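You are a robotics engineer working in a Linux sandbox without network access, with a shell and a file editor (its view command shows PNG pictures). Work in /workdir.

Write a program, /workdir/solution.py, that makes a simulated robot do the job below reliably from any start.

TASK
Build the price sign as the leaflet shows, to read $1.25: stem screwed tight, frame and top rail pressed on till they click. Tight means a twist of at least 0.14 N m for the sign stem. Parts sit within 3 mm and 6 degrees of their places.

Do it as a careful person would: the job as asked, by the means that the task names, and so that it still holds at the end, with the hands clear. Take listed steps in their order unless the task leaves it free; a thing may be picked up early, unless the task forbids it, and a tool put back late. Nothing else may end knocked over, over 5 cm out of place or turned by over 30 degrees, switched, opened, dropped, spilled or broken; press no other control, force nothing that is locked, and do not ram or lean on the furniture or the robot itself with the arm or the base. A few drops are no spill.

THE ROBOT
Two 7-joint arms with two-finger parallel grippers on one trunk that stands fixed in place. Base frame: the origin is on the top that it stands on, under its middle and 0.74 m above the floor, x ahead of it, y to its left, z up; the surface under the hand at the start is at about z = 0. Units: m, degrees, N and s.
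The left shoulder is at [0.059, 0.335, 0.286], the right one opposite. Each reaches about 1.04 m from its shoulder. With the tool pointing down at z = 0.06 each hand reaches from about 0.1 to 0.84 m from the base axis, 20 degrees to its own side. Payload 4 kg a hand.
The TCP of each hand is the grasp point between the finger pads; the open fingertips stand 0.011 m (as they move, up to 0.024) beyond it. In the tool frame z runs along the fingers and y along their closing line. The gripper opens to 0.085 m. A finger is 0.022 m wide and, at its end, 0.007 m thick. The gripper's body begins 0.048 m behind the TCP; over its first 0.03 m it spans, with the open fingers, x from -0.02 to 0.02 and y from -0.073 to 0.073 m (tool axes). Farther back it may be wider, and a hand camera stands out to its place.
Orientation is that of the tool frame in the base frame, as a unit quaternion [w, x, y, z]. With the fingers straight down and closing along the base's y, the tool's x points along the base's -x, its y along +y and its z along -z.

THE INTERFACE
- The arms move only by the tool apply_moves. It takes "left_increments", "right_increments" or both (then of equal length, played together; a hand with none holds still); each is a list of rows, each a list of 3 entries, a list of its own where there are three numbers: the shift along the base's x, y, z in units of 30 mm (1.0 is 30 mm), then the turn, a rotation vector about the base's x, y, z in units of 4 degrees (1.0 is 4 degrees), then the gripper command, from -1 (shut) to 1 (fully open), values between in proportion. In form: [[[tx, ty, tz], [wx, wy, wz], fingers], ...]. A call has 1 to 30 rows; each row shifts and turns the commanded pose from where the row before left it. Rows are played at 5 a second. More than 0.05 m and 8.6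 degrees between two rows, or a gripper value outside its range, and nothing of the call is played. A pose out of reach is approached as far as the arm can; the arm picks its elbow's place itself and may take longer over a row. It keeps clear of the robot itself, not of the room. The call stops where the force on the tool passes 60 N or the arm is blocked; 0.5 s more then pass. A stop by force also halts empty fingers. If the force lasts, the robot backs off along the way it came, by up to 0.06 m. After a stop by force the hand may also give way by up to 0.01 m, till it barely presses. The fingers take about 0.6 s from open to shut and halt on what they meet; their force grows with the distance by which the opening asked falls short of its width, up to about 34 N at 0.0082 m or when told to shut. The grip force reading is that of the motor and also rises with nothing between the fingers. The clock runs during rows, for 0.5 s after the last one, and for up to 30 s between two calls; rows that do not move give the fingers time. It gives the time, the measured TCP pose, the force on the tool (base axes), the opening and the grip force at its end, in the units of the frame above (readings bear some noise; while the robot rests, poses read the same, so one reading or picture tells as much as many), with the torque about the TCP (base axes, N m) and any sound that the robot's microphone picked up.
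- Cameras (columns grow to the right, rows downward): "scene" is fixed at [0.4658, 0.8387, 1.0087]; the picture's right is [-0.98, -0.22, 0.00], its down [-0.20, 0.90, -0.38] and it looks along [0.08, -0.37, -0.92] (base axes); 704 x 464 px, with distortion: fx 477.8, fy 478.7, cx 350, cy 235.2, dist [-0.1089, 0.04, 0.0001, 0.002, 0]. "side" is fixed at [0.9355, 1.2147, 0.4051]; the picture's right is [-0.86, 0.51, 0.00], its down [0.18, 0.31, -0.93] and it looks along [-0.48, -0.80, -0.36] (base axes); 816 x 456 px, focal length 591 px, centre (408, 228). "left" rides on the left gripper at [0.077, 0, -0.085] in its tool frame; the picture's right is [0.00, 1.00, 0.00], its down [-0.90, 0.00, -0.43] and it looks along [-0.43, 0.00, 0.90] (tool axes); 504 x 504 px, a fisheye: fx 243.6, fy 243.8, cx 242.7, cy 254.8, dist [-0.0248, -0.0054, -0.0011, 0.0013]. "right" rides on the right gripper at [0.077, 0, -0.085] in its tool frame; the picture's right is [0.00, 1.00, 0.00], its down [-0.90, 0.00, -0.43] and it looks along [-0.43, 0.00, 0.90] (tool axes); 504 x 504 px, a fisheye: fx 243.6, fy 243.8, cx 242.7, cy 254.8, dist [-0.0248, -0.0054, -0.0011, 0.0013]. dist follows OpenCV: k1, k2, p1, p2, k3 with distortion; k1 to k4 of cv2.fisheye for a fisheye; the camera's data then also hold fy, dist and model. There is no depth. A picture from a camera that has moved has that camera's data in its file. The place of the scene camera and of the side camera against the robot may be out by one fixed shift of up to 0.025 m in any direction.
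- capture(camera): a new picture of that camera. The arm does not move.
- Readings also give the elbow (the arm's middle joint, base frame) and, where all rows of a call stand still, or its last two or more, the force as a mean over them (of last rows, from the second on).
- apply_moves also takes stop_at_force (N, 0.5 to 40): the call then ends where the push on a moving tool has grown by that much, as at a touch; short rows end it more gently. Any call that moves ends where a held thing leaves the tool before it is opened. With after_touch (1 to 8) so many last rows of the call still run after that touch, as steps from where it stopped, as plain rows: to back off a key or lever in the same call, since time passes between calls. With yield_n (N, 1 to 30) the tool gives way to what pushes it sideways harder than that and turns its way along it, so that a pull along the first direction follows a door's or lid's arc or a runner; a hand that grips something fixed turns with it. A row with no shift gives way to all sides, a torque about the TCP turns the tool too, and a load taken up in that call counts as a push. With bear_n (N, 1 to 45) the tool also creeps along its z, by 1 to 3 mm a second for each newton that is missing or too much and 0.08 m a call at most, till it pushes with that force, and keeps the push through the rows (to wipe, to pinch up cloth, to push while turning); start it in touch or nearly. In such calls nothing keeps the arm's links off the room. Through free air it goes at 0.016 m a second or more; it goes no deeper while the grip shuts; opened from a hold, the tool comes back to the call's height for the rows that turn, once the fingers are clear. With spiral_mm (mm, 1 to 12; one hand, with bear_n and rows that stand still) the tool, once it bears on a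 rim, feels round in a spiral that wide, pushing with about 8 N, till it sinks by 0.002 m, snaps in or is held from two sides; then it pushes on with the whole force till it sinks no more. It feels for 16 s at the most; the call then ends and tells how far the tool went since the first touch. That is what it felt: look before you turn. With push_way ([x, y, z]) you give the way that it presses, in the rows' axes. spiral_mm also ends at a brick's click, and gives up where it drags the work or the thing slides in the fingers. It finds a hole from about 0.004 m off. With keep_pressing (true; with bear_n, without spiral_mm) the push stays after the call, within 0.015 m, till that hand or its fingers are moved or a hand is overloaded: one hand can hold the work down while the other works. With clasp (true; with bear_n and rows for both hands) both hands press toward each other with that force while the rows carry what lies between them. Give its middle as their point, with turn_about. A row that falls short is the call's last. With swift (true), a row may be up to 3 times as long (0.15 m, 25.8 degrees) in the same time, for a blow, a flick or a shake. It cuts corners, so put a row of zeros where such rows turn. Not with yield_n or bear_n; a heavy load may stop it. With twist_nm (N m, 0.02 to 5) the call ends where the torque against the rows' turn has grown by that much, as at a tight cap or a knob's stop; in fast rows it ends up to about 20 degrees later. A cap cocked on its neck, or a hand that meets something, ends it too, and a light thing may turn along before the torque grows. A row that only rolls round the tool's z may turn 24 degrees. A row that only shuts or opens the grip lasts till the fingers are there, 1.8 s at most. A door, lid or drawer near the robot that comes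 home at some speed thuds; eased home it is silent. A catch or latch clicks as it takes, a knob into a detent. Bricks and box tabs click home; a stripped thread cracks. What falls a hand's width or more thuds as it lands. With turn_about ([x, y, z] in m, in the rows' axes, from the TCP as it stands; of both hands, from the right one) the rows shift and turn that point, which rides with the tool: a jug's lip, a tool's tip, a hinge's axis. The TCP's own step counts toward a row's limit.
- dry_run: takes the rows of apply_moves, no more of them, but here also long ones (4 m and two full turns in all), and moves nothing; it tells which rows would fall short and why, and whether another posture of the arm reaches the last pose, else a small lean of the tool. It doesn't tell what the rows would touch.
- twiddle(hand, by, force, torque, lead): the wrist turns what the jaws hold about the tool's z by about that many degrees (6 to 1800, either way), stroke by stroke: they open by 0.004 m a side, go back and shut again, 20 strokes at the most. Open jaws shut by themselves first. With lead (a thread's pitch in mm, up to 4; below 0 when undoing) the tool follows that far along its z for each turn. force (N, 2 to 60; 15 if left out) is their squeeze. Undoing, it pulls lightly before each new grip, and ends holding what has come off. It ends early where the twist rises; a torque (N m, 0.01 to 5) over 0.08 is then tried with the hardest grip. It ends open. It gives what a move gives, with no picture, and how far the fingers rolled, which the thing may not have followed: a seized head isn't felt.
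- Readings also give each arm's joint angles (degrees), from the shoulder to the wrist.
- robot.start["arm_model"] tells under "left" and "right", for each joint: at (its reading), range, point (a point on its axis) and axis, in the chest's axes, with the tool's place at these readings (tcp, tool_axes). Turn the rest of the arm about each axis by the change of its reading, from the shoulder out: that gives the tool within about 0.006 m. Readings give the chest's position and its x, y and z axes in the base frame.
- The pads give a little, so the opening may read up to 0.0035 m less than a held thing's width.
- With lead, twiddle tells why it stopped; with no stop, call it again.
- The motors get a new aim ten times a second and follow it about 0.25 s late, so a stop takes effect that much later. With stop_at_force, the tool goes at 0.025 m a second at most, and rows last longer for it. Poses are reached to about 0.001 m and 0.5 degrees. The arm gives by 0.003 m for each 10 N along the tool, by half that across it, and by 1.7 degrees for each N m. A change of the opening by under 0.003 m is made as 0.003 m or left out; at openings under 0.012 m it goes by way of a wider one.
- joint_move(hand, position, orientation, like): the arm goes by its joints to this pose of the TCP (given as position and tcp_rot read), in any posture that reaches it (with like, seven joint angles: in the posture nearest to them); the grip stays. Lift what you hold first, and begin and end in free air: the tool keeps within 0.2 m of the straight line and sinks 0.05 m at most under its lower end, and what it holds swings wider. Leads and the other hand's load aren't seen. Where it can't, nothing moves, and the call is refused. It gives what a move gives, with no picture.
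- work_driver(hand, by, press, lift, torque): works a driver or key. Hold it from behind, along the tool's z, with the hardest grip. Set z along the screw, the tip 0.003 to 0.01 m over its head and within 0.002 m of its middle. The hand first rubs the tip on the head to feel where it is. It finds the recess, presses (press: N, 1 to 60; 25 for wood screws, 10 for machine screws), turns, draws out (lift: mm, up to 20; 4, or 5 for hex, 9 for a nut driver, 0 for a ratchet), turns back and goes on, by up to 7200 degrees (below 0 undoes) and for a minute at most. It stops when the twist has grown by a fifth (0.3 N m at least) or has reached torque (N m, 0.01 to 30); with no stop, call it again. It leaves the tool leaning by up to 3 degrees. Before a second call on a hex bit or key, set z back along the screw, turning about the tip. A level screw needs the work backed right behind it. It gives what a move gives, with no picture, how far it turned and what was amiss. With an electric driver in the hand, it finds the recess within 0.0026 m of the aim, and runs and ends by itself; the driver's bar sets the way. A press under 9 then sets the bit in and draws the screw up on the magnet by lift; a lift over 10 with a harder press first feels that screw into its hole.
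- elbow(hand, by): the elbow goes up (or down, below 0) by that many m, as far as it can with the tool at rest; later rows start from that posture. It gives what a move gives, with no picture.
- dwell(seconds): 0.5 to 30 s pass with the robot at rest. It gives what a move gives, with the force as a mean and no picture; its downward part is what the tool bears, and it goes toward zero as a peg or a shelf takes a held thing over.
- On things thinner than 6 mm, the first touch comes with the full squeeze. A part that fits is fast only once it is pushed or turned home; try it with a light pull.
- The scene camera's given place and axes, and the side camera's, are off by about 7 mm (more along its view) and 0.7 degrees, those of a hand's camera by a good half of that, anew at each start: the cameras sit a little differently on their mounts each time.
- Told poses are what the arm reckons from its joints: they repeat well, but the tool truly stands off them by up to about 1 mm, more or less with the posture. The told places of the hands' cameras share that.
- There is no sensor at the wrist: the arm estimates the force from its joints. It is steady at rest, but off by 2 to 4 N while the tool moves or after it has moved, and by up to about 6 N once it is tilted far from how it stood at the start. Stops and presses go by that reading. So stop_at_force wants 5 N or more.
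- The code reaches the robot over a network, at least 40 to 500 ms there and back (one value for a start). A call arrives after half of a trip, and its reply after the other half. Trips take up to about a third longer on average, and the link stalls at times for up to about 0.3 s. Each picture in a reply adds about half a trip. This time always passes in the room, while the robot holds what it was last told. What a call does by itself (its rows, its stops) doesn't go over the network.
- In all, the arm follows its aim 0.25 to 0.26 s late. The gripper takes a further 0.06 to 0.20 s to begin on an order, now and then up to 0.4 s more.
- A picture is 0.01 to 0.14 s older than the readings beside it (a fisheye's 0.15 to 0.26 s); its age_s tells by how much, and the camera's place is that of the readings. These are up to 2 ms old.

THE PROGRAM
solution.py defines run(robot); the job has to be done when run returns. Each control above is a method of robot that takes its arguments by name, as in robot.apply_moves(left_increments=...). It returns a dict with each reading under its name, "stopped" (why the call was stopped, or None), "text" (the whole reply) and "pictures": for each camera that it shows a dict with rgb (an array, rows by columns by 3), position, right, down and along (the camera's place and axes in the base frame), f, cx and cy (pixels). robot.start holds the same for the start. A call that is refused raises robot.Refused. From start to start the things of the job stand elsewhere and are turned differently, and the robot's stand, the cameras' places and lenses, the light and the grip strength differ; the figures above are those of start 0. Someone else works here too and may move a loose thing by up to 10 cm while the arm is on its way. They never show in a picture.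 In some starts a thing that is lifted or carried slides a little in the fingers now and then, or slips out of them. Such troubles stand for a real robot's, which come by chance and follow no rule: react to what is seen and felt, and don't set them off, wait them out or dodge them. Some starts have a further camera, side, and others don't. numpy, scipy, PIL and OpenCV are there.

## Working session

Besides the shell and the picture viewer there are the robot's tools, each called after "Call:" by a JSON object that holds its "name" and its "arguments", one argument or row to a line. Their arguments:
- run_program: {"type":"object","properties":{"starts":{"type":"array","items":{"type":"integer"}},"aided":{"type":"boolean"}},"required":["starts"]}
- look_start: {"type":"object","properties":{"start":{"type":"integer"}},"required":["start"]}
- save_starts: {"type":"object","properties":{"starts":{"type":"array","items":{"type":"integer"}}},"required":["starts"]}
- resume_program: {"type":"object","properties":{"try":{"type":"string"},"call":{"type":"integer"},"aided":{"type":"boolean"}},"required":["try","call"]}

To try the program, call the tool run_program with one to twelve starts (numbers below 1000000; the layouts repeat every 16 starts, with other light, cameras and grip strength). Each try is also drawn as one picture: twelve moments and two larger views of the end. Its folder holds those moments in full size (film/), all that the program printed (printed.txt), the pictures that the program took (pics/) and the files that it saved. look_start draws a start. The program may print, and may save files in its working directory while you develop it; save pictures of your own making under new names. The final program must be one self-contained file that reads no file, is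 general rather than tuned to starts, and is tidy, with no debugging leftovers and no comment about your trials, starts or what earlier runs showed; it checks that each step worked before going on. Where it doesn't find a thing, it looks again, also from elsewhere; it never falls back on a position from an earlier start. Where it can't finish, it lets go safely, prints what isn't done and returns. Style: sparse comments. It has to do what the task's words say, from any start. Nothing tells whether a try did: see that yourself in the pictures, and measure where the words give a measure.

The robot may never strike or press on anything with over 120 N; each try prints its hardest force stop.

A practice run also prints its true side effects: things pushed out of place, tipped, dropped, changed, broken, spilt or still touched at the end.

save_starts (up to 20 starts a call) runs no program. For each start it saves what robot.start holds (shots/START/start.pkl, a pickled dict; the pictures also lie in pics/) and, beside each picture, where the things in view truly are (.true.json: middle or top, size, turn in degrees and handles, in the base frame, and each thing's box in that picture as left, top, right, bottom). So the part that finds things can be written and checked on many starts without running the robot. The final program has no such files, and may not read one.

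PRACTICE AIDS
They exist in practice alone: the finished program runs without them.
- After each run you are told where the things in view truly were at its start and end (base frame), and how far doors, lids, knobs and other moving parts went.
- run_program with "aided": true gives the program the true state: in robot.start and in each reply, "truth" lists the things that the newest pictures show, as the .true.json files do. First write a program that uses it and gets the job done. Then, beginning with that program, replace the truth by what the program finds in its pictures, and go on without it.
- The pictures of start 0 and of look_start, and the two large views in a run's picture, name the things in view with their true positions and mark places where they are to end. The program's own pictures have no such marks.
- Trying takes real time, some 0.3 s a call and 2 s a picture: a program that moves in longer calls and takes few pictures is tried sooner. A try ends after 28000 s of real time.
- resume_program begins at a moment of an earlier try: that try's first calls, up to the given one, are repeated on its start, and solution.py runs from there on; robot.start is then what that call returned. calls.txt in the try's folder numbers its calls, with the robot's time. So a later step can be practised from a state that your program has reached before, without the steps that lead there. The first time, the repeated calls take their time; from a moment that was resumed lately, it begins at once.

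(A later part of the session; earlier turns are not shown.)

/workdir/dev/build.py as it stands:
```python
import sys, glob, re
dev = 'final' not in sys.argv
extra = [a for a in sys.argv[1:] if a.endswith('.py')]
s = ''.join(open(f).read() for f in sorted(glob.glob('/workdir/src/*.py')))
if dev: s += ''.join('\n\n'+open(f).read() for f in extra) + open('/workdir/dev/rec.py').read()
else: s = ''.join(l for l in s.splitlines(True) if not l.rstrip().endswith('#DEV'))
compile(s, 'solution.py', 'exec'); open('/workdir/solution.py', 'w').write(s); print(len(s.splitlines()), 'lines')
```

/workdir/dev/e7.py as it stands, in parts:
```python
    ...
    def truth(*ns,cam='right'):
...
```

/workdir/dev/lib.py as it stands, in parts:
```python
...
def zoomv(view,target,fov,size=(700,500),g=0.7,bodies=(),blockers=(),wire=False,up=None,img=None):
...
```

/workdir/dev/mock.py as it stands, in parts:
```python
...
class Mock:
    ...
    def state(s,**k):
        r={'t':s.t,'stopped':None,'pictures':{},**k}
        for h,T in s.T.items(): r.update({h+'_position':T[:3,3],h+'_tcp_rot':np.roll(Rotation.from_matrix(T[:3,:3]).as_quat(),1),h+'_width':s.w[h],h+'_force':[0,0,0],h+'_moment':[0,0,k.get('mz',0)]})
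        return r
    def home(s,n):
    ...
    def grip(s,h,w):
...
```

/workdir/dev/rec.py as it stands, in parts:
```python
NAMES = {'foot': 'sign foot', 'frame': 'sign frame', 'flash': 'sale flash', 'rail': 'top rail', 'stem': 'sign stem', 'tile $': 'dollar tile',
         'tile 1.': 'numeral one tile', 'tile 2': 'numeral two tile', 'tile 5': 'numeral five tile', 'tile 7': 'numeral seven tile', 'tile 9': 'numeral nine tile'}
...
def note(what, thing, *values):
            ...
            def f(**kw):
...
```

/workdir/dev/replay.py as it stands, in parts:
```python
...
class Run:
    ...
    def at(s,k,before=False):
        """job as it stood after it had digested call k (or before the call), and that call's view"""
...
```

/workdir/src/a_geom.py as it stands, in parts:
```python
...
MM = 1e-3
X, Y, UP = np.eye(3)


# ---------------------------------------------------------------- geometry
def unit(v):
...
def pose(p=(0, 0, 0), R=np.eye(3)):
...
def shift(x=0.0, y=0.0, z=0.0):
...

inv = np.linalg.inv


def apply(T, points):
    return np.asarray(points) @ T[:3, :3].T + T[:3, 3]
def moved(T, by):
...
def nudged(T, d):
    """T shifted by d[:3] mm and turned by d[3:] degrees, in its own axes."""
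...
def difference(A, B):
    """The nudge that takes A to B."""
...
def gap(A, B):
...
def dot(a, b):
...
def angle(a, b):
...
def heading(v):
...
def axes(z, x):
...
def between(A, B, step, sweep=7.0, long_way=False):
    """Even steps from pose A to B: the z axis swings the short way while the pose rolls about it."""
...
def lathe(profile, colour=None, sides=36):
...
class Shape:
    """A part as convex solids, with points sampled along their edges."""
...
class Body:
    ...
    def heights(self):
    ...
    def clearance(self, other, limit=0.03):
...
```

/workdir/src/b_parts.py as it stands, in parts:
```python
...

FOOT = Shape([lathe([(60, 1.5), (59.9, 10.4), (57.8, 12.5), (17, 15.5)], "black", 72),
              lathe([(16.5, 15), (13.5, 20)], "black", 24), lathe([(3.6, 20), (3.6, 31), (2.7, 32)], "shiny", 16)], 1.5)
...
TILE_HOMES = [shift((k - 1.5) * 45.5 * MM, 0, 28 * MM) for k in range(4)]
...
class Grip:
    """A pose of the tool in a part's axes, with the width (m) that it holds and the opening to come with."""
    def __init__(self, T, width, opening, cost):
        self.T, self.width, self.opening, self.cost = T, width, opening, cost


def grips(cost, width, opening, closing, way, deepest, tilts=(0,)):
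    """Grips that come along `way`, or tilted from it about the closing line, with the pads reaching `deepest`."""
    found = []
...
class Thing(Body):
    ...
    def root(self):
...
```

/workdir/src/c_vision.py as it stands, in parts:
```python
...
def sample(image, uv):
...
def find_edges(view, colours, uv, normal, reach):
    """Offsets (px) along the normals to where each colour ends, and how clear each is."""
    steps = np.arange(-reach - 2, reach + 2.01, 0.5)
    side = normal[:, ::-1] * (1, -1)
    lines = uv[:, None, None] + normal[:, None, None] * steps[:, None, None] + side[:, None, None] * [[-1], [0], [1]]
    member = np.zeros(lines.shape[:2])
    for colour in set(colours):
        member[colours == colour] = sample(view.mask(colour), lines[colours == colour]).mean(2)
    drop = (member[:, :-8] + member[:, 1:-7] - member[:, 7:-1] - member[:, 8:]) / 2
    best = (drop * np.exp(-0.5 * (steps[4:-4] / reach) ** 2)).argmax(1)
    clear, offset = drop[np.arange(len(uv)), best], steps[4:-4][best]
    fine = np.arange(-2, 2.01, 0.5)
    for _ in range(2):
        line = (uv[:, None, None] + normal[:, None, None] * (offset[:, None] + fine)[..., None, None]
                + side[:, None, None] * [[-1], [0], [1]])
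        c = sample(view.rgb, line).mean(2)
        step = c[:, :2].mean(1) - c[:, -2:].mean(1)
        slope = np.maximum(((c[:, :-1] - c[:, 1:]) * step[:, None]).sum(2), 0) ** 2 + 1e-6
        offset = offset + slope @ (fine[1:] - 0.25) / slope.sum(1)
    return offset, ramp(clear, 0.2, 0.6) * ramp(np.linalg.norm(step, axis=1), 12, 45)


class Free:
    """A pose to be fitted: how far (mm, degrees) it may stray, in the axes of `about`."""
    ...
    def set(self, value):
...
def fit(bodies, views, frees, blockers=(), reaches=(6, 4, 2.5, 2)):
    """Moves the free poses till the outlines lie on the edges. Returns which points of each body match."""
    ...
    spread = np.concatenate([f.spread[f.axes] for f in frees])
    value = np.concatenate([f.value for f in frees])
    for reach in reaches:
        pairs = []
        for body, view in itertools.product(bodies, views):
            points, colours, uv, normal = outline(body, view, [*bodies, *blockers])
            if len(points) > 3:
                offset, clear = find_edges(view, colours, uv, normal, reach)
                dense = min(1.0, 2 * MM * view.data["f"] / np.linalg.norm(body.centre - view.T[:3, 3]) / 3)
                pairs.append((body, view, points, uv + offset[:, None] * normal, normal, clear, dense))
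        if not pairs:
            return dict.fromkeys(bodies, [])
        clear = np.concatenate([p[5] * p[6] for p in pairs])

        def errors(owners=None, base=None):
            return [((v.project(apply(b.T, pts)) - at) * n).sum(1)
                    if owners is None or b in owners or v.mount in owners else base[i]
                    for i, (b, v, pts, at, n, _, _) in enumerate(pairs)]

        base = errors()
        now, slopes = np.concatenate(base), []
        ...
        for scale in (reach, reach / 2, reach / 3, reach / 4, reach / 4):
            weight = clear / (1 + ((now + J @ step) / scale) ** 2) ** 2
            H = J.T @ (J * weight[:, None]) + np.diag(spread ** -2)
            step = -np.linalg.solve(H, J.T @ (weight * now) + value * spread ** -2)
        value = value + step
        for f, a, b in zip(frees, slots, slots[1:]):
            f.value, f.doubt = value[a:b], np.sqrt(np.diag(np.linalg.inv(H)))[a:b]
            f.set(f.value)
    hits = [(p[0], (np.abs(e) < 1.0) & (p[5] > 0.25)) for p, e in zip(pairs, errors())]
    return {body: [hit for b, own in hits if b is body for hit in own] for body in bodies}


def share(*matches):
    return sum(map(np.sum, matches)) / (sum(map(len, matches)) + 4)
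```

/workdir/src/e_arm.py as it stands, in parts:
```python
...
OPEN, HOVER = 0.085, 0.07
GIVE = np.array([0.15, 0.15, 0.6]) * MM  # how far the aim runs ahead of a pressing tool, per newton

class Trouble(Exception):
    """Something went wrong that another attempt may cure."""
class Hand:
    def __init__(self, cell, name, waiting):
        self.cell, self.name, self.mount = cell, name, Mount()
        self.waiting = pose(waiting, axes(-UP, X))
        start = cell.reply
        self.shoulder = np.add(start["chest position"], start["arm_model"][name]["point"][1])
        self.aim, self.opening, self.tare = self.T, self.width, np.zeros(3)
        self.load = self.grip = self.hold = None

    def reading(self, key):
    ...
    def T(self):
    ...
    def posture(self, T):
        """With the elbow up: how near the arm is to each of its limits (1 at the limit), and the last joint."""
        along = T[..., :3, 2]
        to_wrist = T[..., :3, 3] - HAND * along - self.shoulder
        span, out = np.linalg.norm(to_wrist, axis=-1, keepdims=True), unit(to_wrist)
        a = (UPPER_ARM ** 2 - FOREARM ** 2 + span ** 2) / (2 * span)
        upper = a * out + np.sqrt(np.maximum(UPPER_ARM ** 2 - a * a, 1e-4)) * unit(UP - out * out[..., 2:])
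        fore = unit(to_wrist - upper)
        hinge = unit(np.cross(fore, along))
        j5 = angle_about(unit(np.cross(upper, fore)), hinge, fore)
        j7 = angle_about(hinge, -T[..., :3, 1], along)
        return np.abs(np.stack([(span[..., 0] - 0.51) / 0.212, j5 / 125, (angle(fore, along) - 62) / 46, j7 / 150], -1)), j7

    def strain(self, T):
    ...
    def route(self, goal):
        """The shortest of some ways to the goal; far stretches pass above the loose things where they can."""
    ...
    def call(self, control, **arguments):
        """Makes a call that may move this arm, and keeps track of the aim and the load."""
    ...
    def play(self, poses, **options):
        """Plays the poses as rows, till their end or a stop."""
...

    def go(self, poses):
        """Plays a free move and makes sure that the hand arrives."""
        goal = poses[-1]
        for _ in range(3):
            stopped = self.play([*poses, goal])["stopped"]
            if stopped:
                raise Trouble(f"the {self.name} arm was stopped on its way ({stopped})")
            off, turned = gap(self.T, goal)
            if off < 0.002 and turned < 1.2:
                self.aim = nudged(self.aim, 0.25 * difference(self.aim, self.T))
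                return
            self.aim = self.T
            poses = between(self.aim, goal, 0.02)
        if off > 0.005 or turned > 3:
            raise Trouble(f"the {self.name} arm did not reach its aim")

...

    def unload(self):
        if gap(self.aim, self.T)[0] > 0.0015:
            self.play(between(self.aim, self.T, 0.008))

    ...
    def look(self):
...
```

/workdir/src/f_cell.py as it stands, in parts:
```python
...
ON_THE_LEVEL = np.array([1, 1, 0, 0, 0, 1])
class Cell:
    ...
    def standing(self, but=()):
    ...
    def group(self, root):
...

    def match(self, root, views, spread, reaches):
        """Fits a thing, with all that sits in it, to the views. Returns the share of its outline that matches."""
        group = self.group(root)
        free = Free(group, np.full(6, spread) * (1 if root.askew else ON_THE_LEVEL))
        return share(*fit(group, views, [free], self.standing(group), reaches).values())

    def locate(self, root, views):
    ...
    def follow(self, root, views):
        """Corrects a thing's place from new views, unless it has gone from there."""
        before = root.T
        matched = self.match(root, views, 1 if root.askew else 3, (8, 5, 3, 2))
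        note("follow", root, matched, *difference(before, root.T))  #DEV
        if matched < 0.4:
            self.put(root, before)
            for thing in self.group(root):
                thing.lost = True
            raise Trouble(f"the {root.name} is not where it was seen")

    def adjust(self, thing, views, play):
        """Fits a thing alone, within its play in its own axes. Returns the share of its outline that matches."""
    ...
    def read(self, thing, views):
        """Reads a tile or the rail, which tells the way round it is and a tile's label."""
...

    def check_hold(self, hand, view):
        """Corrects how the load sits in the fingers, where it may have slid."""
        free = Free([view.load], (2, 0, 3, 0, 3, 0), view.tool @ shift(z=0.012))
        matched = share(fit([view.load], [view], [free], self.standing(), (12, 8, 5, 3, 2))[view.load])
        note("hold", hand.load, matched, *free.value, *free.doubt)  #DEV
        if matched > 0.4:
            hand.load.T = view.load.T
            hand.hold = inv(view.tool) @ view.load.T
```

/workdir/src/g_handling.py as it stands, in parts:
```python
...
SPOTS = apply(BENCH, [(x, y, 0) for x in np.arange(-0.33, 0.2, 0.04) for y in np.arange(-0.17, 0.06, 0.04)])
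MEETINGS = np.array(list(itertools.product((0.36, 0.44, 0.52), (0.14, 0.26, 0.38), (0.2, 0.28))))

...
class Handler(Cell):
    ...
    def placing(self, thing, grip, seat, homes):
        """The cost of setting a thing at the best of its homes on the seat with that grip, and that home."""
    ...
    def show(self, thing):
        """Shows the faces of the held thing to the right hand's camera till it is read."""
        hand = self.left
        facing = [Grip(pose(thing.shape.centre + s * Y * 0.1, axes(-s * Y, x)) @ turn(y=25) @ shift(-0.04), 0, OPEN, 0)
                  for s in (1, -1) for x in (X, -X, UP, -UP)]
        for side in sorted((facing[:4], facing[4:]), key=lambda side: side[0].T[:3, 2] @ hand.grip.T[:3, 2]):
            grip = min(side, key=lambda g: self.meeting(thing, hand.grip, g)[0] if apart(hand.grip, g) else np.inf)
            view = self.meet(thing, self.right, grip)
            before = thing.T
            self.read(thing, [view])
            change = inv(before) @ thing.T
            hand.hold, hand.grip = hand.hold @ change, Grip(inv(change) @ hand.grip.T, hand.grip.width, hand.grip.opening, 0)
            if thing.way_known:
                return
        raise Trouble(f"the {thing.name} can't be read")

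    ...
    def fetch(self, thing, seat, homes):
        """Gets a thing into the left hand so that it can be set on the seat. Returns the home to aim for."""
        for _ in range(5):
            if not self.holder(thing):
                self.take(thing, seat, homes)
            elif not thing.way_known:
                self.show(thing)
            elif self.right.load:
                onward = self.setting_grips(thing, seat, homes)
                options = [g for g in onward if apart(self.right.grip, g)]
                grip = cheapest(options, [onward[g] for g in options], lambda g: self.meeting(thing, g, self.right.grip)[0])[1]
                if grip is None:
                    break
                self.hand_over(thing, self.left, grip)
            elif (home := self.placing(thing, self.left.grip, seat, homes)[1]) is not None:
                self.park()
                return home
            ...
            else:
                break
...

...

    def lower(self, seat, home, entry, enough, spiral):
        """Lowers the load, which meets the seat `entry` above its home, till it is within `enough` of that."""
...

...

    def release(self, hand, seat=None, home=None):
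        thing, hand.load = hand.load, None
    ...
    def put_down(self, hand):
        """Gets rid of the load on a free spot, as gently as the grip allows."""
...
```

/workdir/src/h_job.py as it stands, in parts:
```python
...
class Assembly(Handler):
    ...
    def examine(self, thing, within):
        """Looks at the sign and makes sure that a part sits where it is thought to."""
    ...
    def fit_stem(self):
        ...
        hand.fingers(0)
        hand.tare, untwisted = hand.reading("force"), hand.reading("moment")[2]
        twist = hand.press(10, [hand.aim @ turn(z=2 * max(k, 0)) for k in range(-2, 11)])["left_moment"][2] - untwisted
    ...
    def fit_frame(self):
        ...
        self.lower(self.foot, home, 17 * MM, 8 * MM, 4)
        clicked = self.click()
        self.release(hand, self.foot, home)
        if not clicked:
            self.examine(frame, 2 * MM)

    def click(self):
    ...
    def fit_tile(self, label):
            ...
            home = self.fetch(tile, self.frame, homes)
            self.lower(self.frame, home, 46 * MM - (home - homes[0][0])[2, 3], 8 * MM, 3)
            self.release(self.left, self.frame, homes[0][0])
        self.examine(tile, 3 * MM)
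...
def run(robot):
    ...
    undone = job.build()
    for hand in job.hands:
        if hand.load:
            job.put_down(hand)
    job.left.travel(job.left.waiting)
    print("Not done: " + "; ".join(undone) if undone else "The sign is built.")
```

```bash
cd /workdir && python - <<'E'
import re
def sub(f,a,b,n=1):
    s=open('src/'+f).read(); assert s.count(a)>=1,(f,a); open('src/'+f,'w').write(s.replace(a,b) if n==0 else s.replace(a,b,n))
sub('a_geom.py','inv = np.linalg.inv\n\n\n','')
sub('a_geom.py','X, Y, UP = np.eye(3)\n','X, Y, UP = np.eye(3)\ninv = np.linalg.inv\n')
sub('b_parts.py','[(60, 1.5), (59.9, 10.4), (57.8, 12.5), (17, 15.5)]','[(59.6, 2.1), (59.5, 10.2), (57.4, 12.3), (17, 15.5)]')
sub('c_vision.py','''    drop = (member[:, :-8] + member[:, 1:-7] - member[:, 7:-1] - member[:, 8:]) / 2
''','''    drop, contrast = ((a[:, :-8] + a[:, 1:-7] - a[:, 7:-1] - a[:, 8:]) / 2 for a in (member, sample(view.rgb, lines).mean(2)))
    contrast = np.where((colours == "black")[:, None], -contrast.sum(2) / 1.7, np.linalg.norm(contrast, axis=2))
    glossy = np.isin(colours, ("black", "steel"))[:, None]  # these mirror the bench, so plain contrast counts too
    drop = np.maximum(drop, glossy * 0.55 * contrast / (np.abs(contrast) + 14))
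''')
sub('c_vision.py','''def share(*matches):
    return sum(map(np.sum, matches)) / (sum(map(len, matches)) + 4)''','''def share(*matches, unseen=0.0):
    """The share of the points that match, leaning toward `unseen` where few are in view."""
    return (sum(map(np.sum, matches)) + 8 * unseen) / (sum(map(len, matches)) + 8)''')
sub('f_cell.py','def match(self, root, views, spread, reaches):','def match(self, root, views, spread, reaches, unseen=0.0):')
sub('f_cell.py','self.standing(group), reaches).values())','self.standing(group), reaches).values(), unseen=unseen)')
sub('f_cell.py','1 if root.askew else 3, (8, 5, 3, 2))','1 if root.askew else 3, (8, 5, 3, 2), 1.0)')
# arm
sub('e_arm.py','GIVE = np.array([0.15, 0.15, 0.6]) * MM ','GIVE = 0.52 * MM ')
sub('e_arm.py','self.aim, self.opening, self.tare = self.T, self.width, np.zeros(3)','self.aim, self.opening, self.tare = self.T, self.width, 0.0')
sub('e_arm.py','''        return np.abs(np.stack([(span[..., 0] - 0.51) / 0.212, j5 / 125, (angle(fore, along) - 62) / 46, j7 / 150], -1)), j7
''','''        back = np.maximum(0, 0.5 - dot(unit(upper), unit(out * (1, 1, 0))))
        use = [(span[..., 0] - 0.51) / 0.212, j5 / 125, (angle(fore, along) - 62) / 46, j7 / 150, back / 0.85]
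        return np.abs(np.stack(use, -1)), j7
''')
s=open('src/e_arm.py').read()
a=s.index('    def go(self'); b=s.index('    def unload(self')
s=s[:a]+'''    def go(self, poses, gain=0.25):
        """Plays a free move and makes sure that the hand arrives. Later moves make up for `gain` of what is left."""
        goal = poses[-1]
        for _ in range(3):
            stopped = self.play([*poses, goal])["stopped"]
            if stopped:
                raise Trouble(f"the {self.name} arm was stopped on its way ({stopped})")
            off, turned = gap(self.T, goal)
            if abs(self.reading("joint angles")[0]) > 115:
                self.unwind()
                poses, off = self.way_to(goal), np.inf
            elif off < 0.002 and turned < 1.2:
                self.aim = nudged(self.aim, gain * difference(self.aim, self.T))
                return
            else:
                self.aim = self.T
                poses = between(self.aim, goal, 0.02)
        if off > 0.005 or turned > 3:
            raise Trouble(f"the {self.name} arm did not reach its aim")

    def unwind(self):
        """Turns the shoulder back where it has come round the wrong way, with the upper arm upright."""
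        T, self.aim = pose(self.shoulder + (0.32, 0, 0.09), axes(-UP, X)), self.T
        note("UNWIND", self.cell.foot, *self.reading("joint angles"))  #DEV
        self.play(self.way_to(T))
        self.call("joint_move", hand=self.name, position=T[:3, 3].tolist(), orientation=[0, 1, 0, 0],
                  like=[0, 2, 0, 88, 0, 90, 0])

    def way_to(self, goal):
        way = self.route(goal)
        if way is None:
            raise Trouble(f"the {self.name} arm has no free way")
        return way

    def travel(self, goal):
        self.go(self.way_to(goal))

    def line(self, goal, step=0.012, gain=0.25):
        self.go(between(self.aim, goal, step), gain)

    def feel(self, goal, force=8, slowly_to=None):
        """Moves gently toward the goal till something is touched. Returns how far short of it the tool is."""
        self.tare = self.reading("force")[2]
        poses = [self.aim] if slowly_to is None else between(self.aim, slowly_to, 0.0015)
        if not self.play([*poses, *between(poses[-1], goal, 0.005), goal], stop_at_force=force)["stopped"]:
            self.unload()
        return gap(self.T, goal)[0]

    def press(self, force, poses=None, **options):
        """Bears down with that force, then takes the load off again. Returns the reply to the pressing."""
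        reply = self.play(poses or [self.aim] * 6, bear_n=force, push_way=[0, 0, -1], **options)
        if not reply["stopped"]:
            level = moved(self.aim, UP * (self.T - self.aim)[2, 3])
            self.aim = moved(level, -UP * GIVE * (self.reading("force")[2] - self.tare))
            self.play(between(self.aim, level, 0.005))
        return reply

'''+s[b:]
open('src/e_arm.py','w').write(s)
s=open('src/g_handling.py').read()
a=s.index('    def lower(self'); b=s.index('    def release(self')
s=s[:a]+'''    def lower(self, seat, home, entry, enough, spiral=None, post=0):
        """Lowers the load, which meets the seat `entry` above its home, till it is within `enough` of that.

        With a post on one side along the seat's x, the load keeps clear of its top and then slides down along it.
        """
        hand, thing, toward = self.left, self.left.load, post * MM * X

        def over(height, aside=0):
            return seat.T @ pose(UP * height + aside) @ home @ inv(hand.hold)

        def height():
            return (inv(seat.T) @ thing.T - home)[2, 3]

        def sight():
            view = hand.look()
            self.check_hold(hand, view)
            self.follow(seat.root, [view])

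        if seat.lost:
            raise Trouble(f"the {seat.name} is not to be seen")
        top = max(t.heights[1] for t in self.group(seat.root))
        clear = max(top + 0.008 - Body(thing.shape, seat.T @ home).heights[0], entry + 0.025)
        hand.travel(over(clear, -4 * toward))
        for miss in MISSES[:2 if spiral else None]:
            sight()
            hand.line(over(clear, -4 * toward))
            if hand.feel(over(entry + 0.015, -4 * toward)) < 3 * MM:
                sight()
                hand.line(over(entry + 0.009, miss), gain=0.7)
                hand.line(over(entry + 0.004, miss + toward), gain=0.7)
                note("aim", thing, *difference(seat.T @ shift(z=entry + 0.004) @ home, thing.T))  #DEV
                hand.feel(over(-MM, miss / 2), 6, over(max(entry - 0.006, 0), miss + toward))
                note("felt", thing, *difference(seat.T @ home, thing.T))  #DEV
                if height() > enough and spiral:
                    hand.press(8, spiral_mm=spiral)
                    note("spiralled", thing, *difference(seat.T @ home, thing.T))  #DEV
                if height() < enough:
                    self.follow(seat.root, [hand.look()])
                    return
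            hand.line(moved(hand.aim, UP * (clear - height())), 0.006)
        raise Trouble(f"the {thing.name} does not go in")

'''+s[b:]
s=s.replace('''MEETINGS =''','''MISSES = np.array([(0, 0, 0), (0, 1.3, 0), (1.5, 0, 0), (-1.5, 0, 0), (0, -1.3, 0)]) * MM
MEETINGS =''')
s=s.replace('''self.placing(thing, self.left.grip, seat, homes)[1]) is not None:''','''self.placing(thing, self.left.grip, seat, homes)[1]) is not None:''')
open('src/g_handling.py','w').write(s)
sub('h_job.py','hand.tare, untwisted = hand.reading("force"), hand','hand.tare, untwisted = hand.reading("force")[2], hand')
sub('h_job.py','''            self.lower(self.frame, home, 46 * MM - (home - homes[0][0])[2, 3], 8 * MM, 3)
''','''            self.lower(self.frame, home, 74 * MM - home[2, 3], 8 * MM, post=int(home[0, 3] / 0.06))
''')
sub('h_job.py','''        clicked = self.click()
        self.release(hand, self.foot, home)
        if not clicked:
            self.examine(frame, 2 * MM)
''','''        self.click()
        self.release(hand, self.foot, home)
        self.examine(frame, 2 * MM)
''')
sub('h_job.py','''    for hand in job.hands:
        if hand.load:
            job.put_down(hand)
    job.left.travel(job.left.waiting)
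''','''    for hand in job.hands:
        try:
            if hand.load:
                job.put_down(hand)
            hand.travel(hand.waiting)
        except Trouble as trouble:
            print(f"Trouble: {trouble}")
''')
E
sed -i "s/return r$/return r/; s/h+'_force':\[0,0,0\]/h+'_force':[0,0,0],h+'_joint angles':[0]*7/" dev/mock.py
cd dev && cat t13.py && cat > t23.py <<'E'
from replay import *
exec(open('rec.py').read().split('LOG,')[0])
r=Run('017_start1')
def err(t,v):
    tr=v.truth.get(NAMES.get(t.name,t.name)); return (t.centre-tr['centre'])*1000
for k in (51,53,61,64,89,91,112,141):
    j,v=r.at(k,True); print(k)
    if v.load: j.left.load.T=v.load.T; j.check_hold(j.left,v); print('   load',err(j.left.load,v))
    j.follow(j.foot,[v]); print('   foot',err(j.foot,v),'%.1f'%heading(j.frame.T[:3,0]))
    if k==61: j.adjust(j.stem,[v],(2,0,4,0,2,0))
j,v=r.at(171); j.left.aim=j.left.T; T=j.frame.T@shift(z=.095)@TILE_HOMES[0]@inv(j.left.hold); print(j.left.posture(T),T[:3,2],j.left.clearance(T))
E
OMP_NUM_THREADS=1 python t23.py
```

```text
from t7 import *
import lib
for s,r in sorted(RUNS.items()):
    if len(sys.argv)>1 and str(s) not in sys.argv[1:]: continue
    log=loadlog(r); c=Cell(FakeRobot(log[0][2])); V=logviews(log,mount=c.left.mount); TT={k:t for v in V for k,t in v.truth.items()}; C={}
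    lib.note=lambda k,root,*a: C.setdefault(root.name,[]).append('%.2f'%a[-1])
    t0=time.process_time(); c.study(V[1:6]); print(s,'%.0fs'%(time.process_time()-t0),difference(np.eye(4),c.left.mount.T))
    for t in c.things:
        if t.root is t: print('   %-14s'%t.name,err(t,TT),' '.join(C.get(t.name,[])))
    print('   ',err(c.frame,TT),err(c.flash,TT),err(c.tiles[0],TT))
    pickle.dump(([t.T for t in c.things],c.left.mount.T),open(f'st{s}.pkl','wb'))
51
   hold stem 0.77 -0.28 1.74 -0.79 0.35 0.72 1.54
   load [ 0.2  -1.85  0.35]
   follow foot 0.40 0.18 -2.84 0.00 0.00 0.00 0.16
   foot [ 0.22 -1.89 -0.45] -144.7
53
   hold stem 0.80 -0.94 3.44 0.34 0.32 0.56 1.47
   load [ 0.91 -2.85 -0.25]
   follow foot 0.25 -0.51 1.23 0.00 0.00 0.00 -0.21Traceback (most recent call last):
  File "/workdir/dev/t23.py", line 9, in <module>
    j.follow(j.foot,[v]); print('   foot',err(j.foot,v),'%.1f'%heading(j.frame.T[:3,0]))
    ~~~~~~~~^^^^^^^^^^^^
  File "/workdir/src/f_cell.py", line 150, in follow
    raise Trouble(f"the {root.name} is not where it was seen")
lib.Trouble: the foot is not where it was seen
```

```bash
cd /workdir/dev && cat > t21.py <<'E'
from replay import *
r=Run('017_start1')
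ims=[]
for k in (51,53):
    j,v=r.at(k,True); print(j.match(j.foot,[v],3,(8,5,3,2)),j.foot.T[:3,3],j.foot.T[2,:3],difference(np.eye(4),j.left.mount.T)); tg=j.foot.centre+UP*.02
    ims.append(zoomv(v,tg,62,(700,560),g=0.55,bodies=[j.foot]))
cv2.imwrite('/tmp/a.png',np.hstack(ims))
E
OMP_NUM_THREADS=1 python t21.py
```

```text
0.3712121212121212 [ 0.62  0.43 -0.  ] [0. 0. 1.] [ 0.73 -0.79 -4.05  0.09 -0.04  0.02]
0.22348484848484848 [ 0.62  0.43 -0.  ] [0. 0. 1.] [ 0.73 -0.79 -4.05  0.09 -0.04  0.02]
```

View /tmp/a.png

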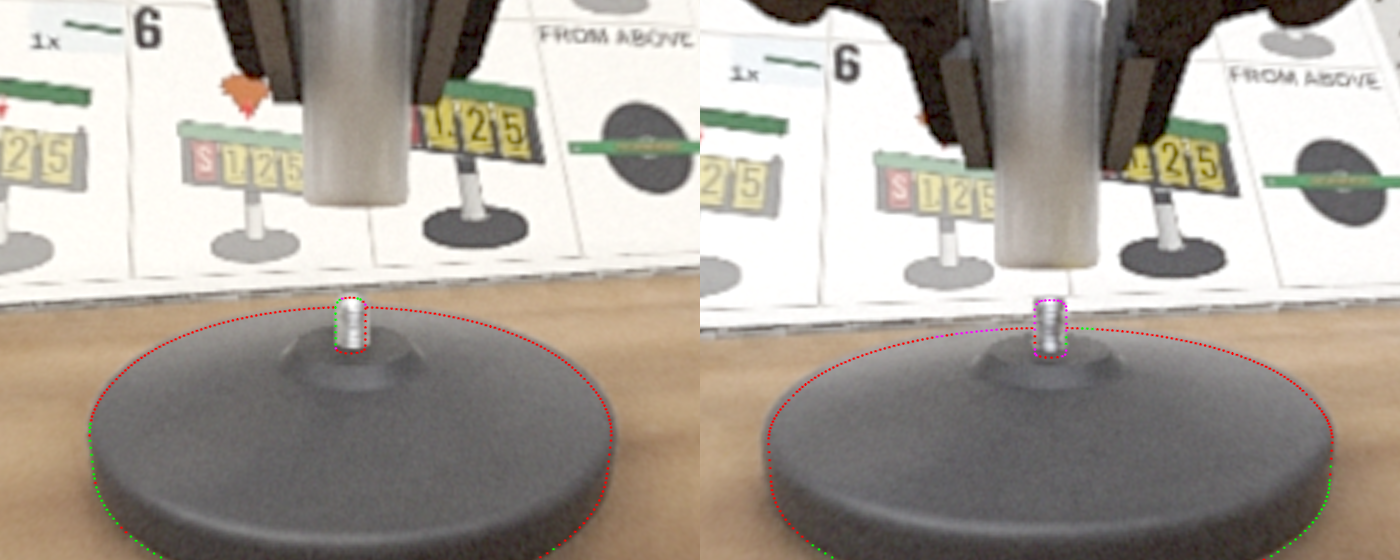

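```bash
cd /workdir/dev && cat > t22.py <<'E'
from replay import *
r=Run('017_start1')
j,_=r.at(13); m=j.left.mount
def view(k):
    jj,v=r.at(k); v.mount=m; return v
def build(P): return Shape([lathe([(P['r0'], P['z0']), (P['r1'], P['z1']), (P['r2'], P['z2']), (17, 15.5)], "black", 72),
              lathe([(16.5, 15), (13.5, 20)], "black", 24), lathe([(3.6, 20), (3.6, 31), (2.7, 32)], "shiny", 16)], 1.5)
V={k:view(k) for k in [3,5,7,9,11,13,36,51,53]}
for r0,z0,z1 in ((60,1.5,10.4),(60,2.5,10.4),(60,3.5,10.4),(60,1.5,9.4),(60,2.5,9.4),(60,2.5,11.4),(59.6,2.1,10.2)):
    sh=build(dict(r0=r0,z0=z0,r1=r0-.1,z1=z1,r2=r0-2.2,z2=z1+2.1)); out=[]
    for k,v in V.items():
        b=Body(sh,pose((.618,.431,0))); f=Free([b],[3,3,2,0,0,0]); h=fit([b],[v],[f],j.standing([j.foot,j.stem]),(5,3,2,2))[b]
        out.append('%d:%.1f %.1f %.1f|%.2f'%(k,*f.value,np.mean(h)))
    print(r0,z0,z1,*out,sep='  ')
E
OMP_NUM_THREADS=1 python t22.py
```

```text
60  1.5  10.4  3:-0.9 0.5 -1.6|1.00  5:-0.5 0.6 0.1|0.91  7:-1.1 0.5 0.3|1.00  9:-1.1 -0.4 -0.6|1.00  11:-0.2 -2.2 -0.8|1.00  13:1.4 -1.7 -1.0|0.98  36:0.0 0.0 0.0|nan  51:0.9 -2.1 -0.6|0.96  53:0.9 -1.9 -0.4|0.74
60  2.5  10.4  3:-1.4 0.5 -1.4|1.00  5:-0.6 0.5 0.3|0.91  7:-1.0 0.7 0.5|1.00  9:-1.1 0.3 -0.3|1.00  11:-0.7 -1.7 -0.5|1.00  13:-0.1 -1.5 -0.4|0.97  36:0.0 0.0 0.0|nan  51:0.5 -1.5 -0.6|0.93  53:0.6 -1.4 -0.5|0.72
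60  3.5  10.4  3:-2.0 0.5 -1.0|1.00  5:-0.8 0.4 0.5|0.91  7:-1.0 0.8 0.7|1.00  9:-1.1 1.1 0.1|1.00  11:-1.2 -1.1 -0.1|1.00  13:-1.4 -1.4 0.1|0.97  36:0.0 0.0 0.0|nan  51:0.1 -0.6 -0.4|0.83  53:0.1 -0.4 -0.4|0.62
60  1.5  9.4  3:-1.0 0.5 -0.9|1.00  5:-0.5 0.6 0.8|0.91  7:-1.1 0.5 1.0|1.00  9:-1.1 -0.1 0.2|1.00  11:-0.4 -2.0 0.0|1.00  13:0.1 -1.5 0.4|0.98  36:0.0 0.0 0.0|nan  51:0.5 -1.5 0.4|0.92  53:0.6 -1.4 0.5|0.73
60  2.5  9.4  3:-1.6 0.5 -0.5|1.00  5:-0.6 0.5 1.0|0.91  7:-1.0 0.7 1.2|1.00  9:-1.1 0.7 0.5|1.00  11:-1.0 -1.3 0.4|1.00  13:-1.3 -1.4 1.0|0.98  36:0.0 0.0 0.0|nan  51:0.0 -0.6 0.6|0.84  53:0.1 -0.4 0.6|0.63
60  2.5  11.4  3:-1.3 0.5 -2.0|1.00  5:-0.6 0.5 -0.3|0.91  7:-1.1 0.6 -0.3|1.00  9:-1.1 0.0 -1.1|1.00  11:-0.4 -1.9 -1.3|1.00  13:1.2 -1.7 -1.9|0.97  36:0.0 0.0 0.0|nan  51:0.9 -2.1 -1.6|0.91  53:0.9 -1.9 -1.4|0.73
59.6  2.1  10.2  3:-2.0 0.5 -0.3|1.00  5:-0.8 0.2 1.5|0.90  7:-0.8 1.1 1.9|1.00  9:-1.2 1.0 0.6|1.00  11:-1.2 -1.1 0.5|1.00  13:-1.2 -1.4 0.6|0.98  36:0.0 0.0 0.0|nan  51:0.1 -1.0 -0.0|0.95  53:0.2 -0.8 0.0|0.74
numpy/_core/fromnumeric.py:3860: RuntimeWarning: Mean of empty slice.
  return _methods._mean(a, axis=axis, dtype=dtype,
numpy/_core/_methods.py:144: RuntimeWarning: invalid value encountered in scalar divide
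  ret = ret.dtype.type(ret / rcount)
```

```bash
cd /workdir && cat > dev/ed.py <<'E'
def sub(f,a,b,n=1):
    s=open('/workdir/src/'+f).read(); assert s.count(a)>=1,(f,a); open('/workdir/src/'+f,'w').write(s.replace(a,b) if n==0 else s.replace(a,b,n))
def cut(f,a,b,new):
    s=open('/workdir/src/'+f).read(); i=s.index(a); k=s.index(b,i+1) if b else len(s); open('/workdir/src/'+f,'w').write(s[:i]+new+s[k:])
E
cd dev && python - <<'E'
from ed import *
sub('b_parts.py','''[(59.6, 2.1), (59.5, 10.2), (57.4, 12.3), (17, 15.5)], "black", 72),''','''[(59.8, 2.2), (59.7, 10.2), (57.6, 12.3), (17, 15.5)], "black", 72), lathe([(50, 0), (50, 2)], sides=8),''')
sub('f_cell.py','''        free = Free(group, np.full(6, spread) * (1 if root.askew else ON_THE_LEVEL))
        return share(*fit(group, views, [free], self.standing(group), reaches).values(), unseen=unseen)
''','''        free = Free(group, np.full(6, spread) if root.askew else spread * ON_THE_LEVEL + (0, 0, 0.5, 0, 0, 0))
        matches = fit(group, views, [free], self.standing(group), reaches)
        if not root.askew:
            free.set(free.value * (1, 1, 0, 1))  # the height only takes up the error in the camera's
        return share(*matches.values(), unseen=unseen)
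''')
sub('c_vision.py','''                dense = min(1.0, 2 * MM * view.data["f"] / np.linalg.norm(body.centre - view.T[:3, 3]) / 3)
                pairs.append((body, view, points, uv + offset[:, None] * normal, normal, clear, dense))''','''                pixels = MM * view.data["f"] / np.linalg.norm(body.centre - view.T[:3, 3])
                pairs.append((body, view, points, uv + offset[:, None] * normal, normal, clear, pixels))''')
sub('c_vision.py','[p[5] * p[6] for p in pairs]','[p[5] * min(1, p[6] / 1.5) for p in pairs]')
sub('c_vision.py','(np.abs(e) < 1.0) &','(np.abs(e) < max(1, 0.6 * p[6])) &')
E
sed -i 's/j,v=r.at(k,True); print(k)/j,v=r.at(k,True); print(k); j.foot.T[2,3]=0/' t23.py; OMP_NUM_THREADS=1 python t23.py; OMP_NUM_THREADS=1 python t13.py 1 8 3 2>&1 | tail -40
```

```text
51
   hold stem 0.77 -0.28 1.74 -0.79 0.35 0.72 1.54
   load [ 0.2  -1.85  0.35]
   follow foot 0.95 0.07 -1.73 0.00 0.00 0.00 0.23
   foot [-0.68 -1.23 -0.  ] -144.7
53
   hold stem 0.80 -0.94 3.44 0.34 0.32 0.56 1.47
   load [ 0.91 -2.85 -0.25]
   follow foot 0.76 0.24 2.28 0.00 0.00 0.00 -0.11
   foot [-0.6  -1.09 -0.  ] -144.7
61
   follow foot 0.84 0.66 2.21 0.00 0.00 0.00 0.34
   foot [-0.04 -1.44 -0.  ] -144.7
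   adjust stem 0.69 -0.11 -0.00 2.68 -0.00 0.02 -0.00
64
   follow foot 0.81 0.83 3.30 0.00 0.00 0.00 -0.04
   foot [-0.69  0.19 -0.  ] -144.7
89
   hold frame 0.77 -0.13 0.57 -0.33 0.47 1.43 1.21
   load [-0.87 -0.11 -0.03]
   follow foot 0.99 1.39 -0.56 0.00 0.00 0.00 0.04
   foot [-0.94  0.9  -0.  ] -135.0
91
   hold frame 0.71 0.31 0.31 -0.39 0.56 1.46 1.24
   load [-0.23  0.92 -0.73]
   follow foot 0.87 -0.69 -0.13 0.00 0.00 0.00 0.05
   foot [-1.28  0.3  -0.  ] -135.0
112
   hold tile $ 0.86 0.75 -0.03 -0.72 1.37 1.29 1.23
   load [-1.15 -0.37 -0.35]
   follow foot 0.88 -2.77 1.73 0.00 0.00 0.00 -0.41
   foot [-1.41  1.41 -0.  ] -135.4
141
   hold tile $ 0.93 3.94 2.00 7.84 1.48 2.26 1.83
   load [ 1.68  3.58 -3.49]
   follow foot 0.87 0.52 0.99 0.00 0.00 0.00 -0.30
   foot [-1.4   1.69 -0.  ] -132.6
(array([1.02, 0.06, 1.1 , 0.25, 0.  ]), np.float64(-38.04323495589805)) [-0.12 -0.16 -0.98] 0.014999999999999986
1 13s [ 0.6  -0.79 -4.03  0.1   0.02  0.02]
   leaflet        (-0.6 -1.4 -1 y-0.0) 1.00 0.96 0.70 1.04
   foot           (-2.0 -0.0 0 y147.8) 1.68 1.68 1.68 1.72
   fitting block  (-2.0 -0.1 -1 y0.3) 0.96 1.38 1.35 0.92 0.90 1.33 1.42
   numeral block  (-1.7 1.1 -0 y-0.4) 1.29 1.29 0.82 0.82 0.82 0.82 1.33
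   rail           (0.4 0.0 3 y-1.5) 1.27 1.27 1.16 1.16 1.20 1.20 1.31
   stem           (2.4 -0.9 0 y0.6) 1.10 1.05 0.92 0.91 0.63 0.70 1.14
    (-1.9 -0.7 0 y0.3) (-1.6 -0.4 -1 y0.3) (-1.1 0.4 -0 y-0.4)
3 13s [ 2.89 -2.05  3.05 -0.28 -0.07 -0.12]
   leaflet        (3.5 -2.6 -1 y0.2) 1.11 1.08 0.80 1.15
   foot           (0.5 0.9 0 y15.2) 1.61 1.61 1.60 1.64
   fitting block  (0.2 0.6 -0 y-0.0) 0.89 1.17 0.68 0.89 1.11 0.77 1.21
   numeral block  (0.1 0.8 -1 y-0.4) 1.31 1.32 0.84 0.84 0.66 0.66 1.35
   rail           (-0.1 0.9 3 y-0.5) 1.33 1.33 1.25 1.25 1.28 1.28 1.36
   stem           (-1.3 0.2 0 y0.5) 1.38 1.28 1.09 1.10 1.09 1.10 1.35
    (-0.4 0.2 0 y-0.0) (0.0 -0.4 -0 y-0.0) (-0.2 0.9 0 y-0.4)
8 12s [ 1.63  1.12 -6.03  0.03 -0.41 -0.  ]
   leaflet        (3.6 -1.8 -1 y0.3) 1.08 0.76 0.76 1.12
   foot           (1.3 1.5 0 y129.2) 1.59 1.59 1.58 1.59
   fitting block  (1.3 0.8 -0 y0.1) 0.95 1.29 1.23 0.90 0.89 1.23 1.33
   numeral block  (0.7 1.1 -0 y0.3) 1.14 1.14 0.75 0.75 0.57 0.57 1.18
   rail           (1.9 1.0 0 y-179.9) 1.45 1.45 1.41 1.41 1.39 1.39 1.48
   stem           (3.3 1.4 0 y-174.9) 1.20 1.20 0.96 1.05 1.02 1.00 1.24
    (0.7 0.4 0 y0.1) (1.4 0.8 -1 y0.1) (0.9 0.4 0 y0.3)
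```

```bash
cd /workdir/dev && python - <<'E'
from ed import *
cut('f_cell.py','    def check_hold(',None,'''    def check_hold(self, hand, view):
        """Corrects how the load sits in the fingers, where it has slid."""
        def matched(spread, reaches):
            free = Free([view.load], spread * np.array([2, 0, 3, 0, 3, 0]), view.tool @ shift(z=0.012))
            return share(fit([view.load], [view], [free], self.standing(), reaches)[view.load])

        as_held, as_fitted = matched(1e-3, (2,)), matched(1, (12, 8, 5, 3, 2))
        note("hold", hand.load, as_held, as_fitted, *difference(hand.load.T, view.load.T))  #DEV
        if as_fitted > max(0.4, as_held + 0.1):
            hand.hold = inv(view.tool) @ view.load.T
        hand.load.T = view.load.T = view.tool @ hand.hold
        if gap(inv(hand.hold), hand.grip.T)[1] > 4:
            hand.grip = hand.grip.at(inv(hand.hold))
''')
sub('b_parts.py','''        self.T, self.width, self.opening, self.cost = T, width, opening, cost
''','''        self.T, self.width, self.opening, self.cost = T, width, opening, cost

    def at(self, T):
        return Grip(T, self.width, self.opening, self.cost)
''')
sub('g_handling.py','Grip(inv(change) @ hand.grip.T, hand.grip.width, hand.grip.opening, 0)','hand.grip.at(inv(change) @ hand.grip.T)')
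E
OMP_NUM_THREADS=1 python t23.py | grep -v foot; (OMP_NUM_THREADS=1 python mock.py 2 > /tmp/m1.txt 2>&1 &  OMP_NUM_THREADS=1 python mock.py 15 > /tmp/m2.txt 2>&1; wait); cat /tmp/m1.txt /tmp/m2.txt; cd .. && python dev/build.py
```

```text
51
   hold stem 0.72 0.77 0.00 2.12 -0.55 0.79 -0.00 -0.00
   load [-0.7  -0.5   0.91]
53
   hold stem 0.70 0.80 0.00 3.24 -0.94 -0.34 -0.00 0.00
   load [ 0.91 -2.85 -0.25]
61
   adjust stem 0.69 -0.11 -0.00 2.68 -0.00 0.02 -0.00
64
89
   hold frame 0.79 0.77 0.21 0.00 -0.61 0.00 -0.32 0.00
   load [-0.93 -0.18  0.58]
91
   hold frame 0.78 0.71 -0.01 -0.00 -0.19 -0.00 -0.39 -0.00
   load [-0.5   0.65 -0.54]
112
   hold tile $ 0.85 0.86 0.01 0.00 0.03 0.00 -0.72 -0.00
   load [-1.44 -0.66 -0.38]
141
   hold tile $ 0.89 0.93 -12.27 0.00 -0.83 -0.00 7.84 0.00
   load [-3.54 -2.19 -2.37]
(array([1.02, 0.06, 1.1 , 0.25, 0.  ]), np.float64(-38.04323495589805)) [-0.12 -0.16 -0.98] 0.014999999999999986
== 2
  MOCK BUMP left rail 208
The sign is built.
   OK [] calls 242 pics 59 sim 544 cpu 46
== 15
  MOCK BUMP left frame 171
  MOCK BUMP left rail 210
The sign is built.
   OK [] calls 244 pics 59 sim 554 cpu 47
1748 lines
```

```bash
cd /workdir/dev && python - <<'E'
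from ed import *
cut('f_cell.py','    def check_hold(',None,'''    def check_hold(self, hand, view):
        """Corrects how the load sits in the fingers, where it may have slid."""
        free = Free([view.load], (2, 0, 3, 0, 3, 0), view.tool @ shift(z=0.012))
        matched = share(fit([view.load], [view], [free], self.standing(), (12, 8, 5, 3, 2))[view.load])
        slide = difference(hand.load.T, view.load.T)
        note("hold", hand.load, matched, *slide)  #DEV
        if hand.load is self.stem and np.hypot(*slide[:2]) < 4:
            slide[:2] = 0  # its mirroring sides tell little of its distance
        hand.load.T = view.load.T = nudged(hand.load.T, slide * (matched > 0.4))
        hand.hold = inv(view.tool) @ hand.load.T
        if gap(inv(hand.hold), hand.grip.T)[1] > 4:
            hand.grip = hand.grip.at(inv(hand.hold))
''')
E
grep -A3 -B3 '^#17[01]' /tmp/mock_15.txt; cd .. && python dev/build.py
```

```text
#165 follow foot 0.98 -0.17 -1.07 0.00 0.00 0.00 -0.07
#168 hold tile 5 0.84 0.87 -0.86 0.00 -0.17 0.00 0.40 -0.00
#168 follow foot 0.99 0.01 -0.02 0.00 0.00 0.00 -0.15
#170 aim tile 5 1.00 -0.00 -0.00 -0.00 -0.00 0.00
#171 felt tile 5 0.00 -0.00 -0.00 -0.00 -0.00 0.00
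#172 follow foot 0.94 -0.03 -0.01 0.00 0.00 0.00 0.11
#178 follow foot 1.00 0.08 0.90 0.00 0.00 0.00 0.00
#178 adjust tile 5 0.90 -0.51 0.00 -0.60 -0.00 0.43 -0.00
1747 lines
```

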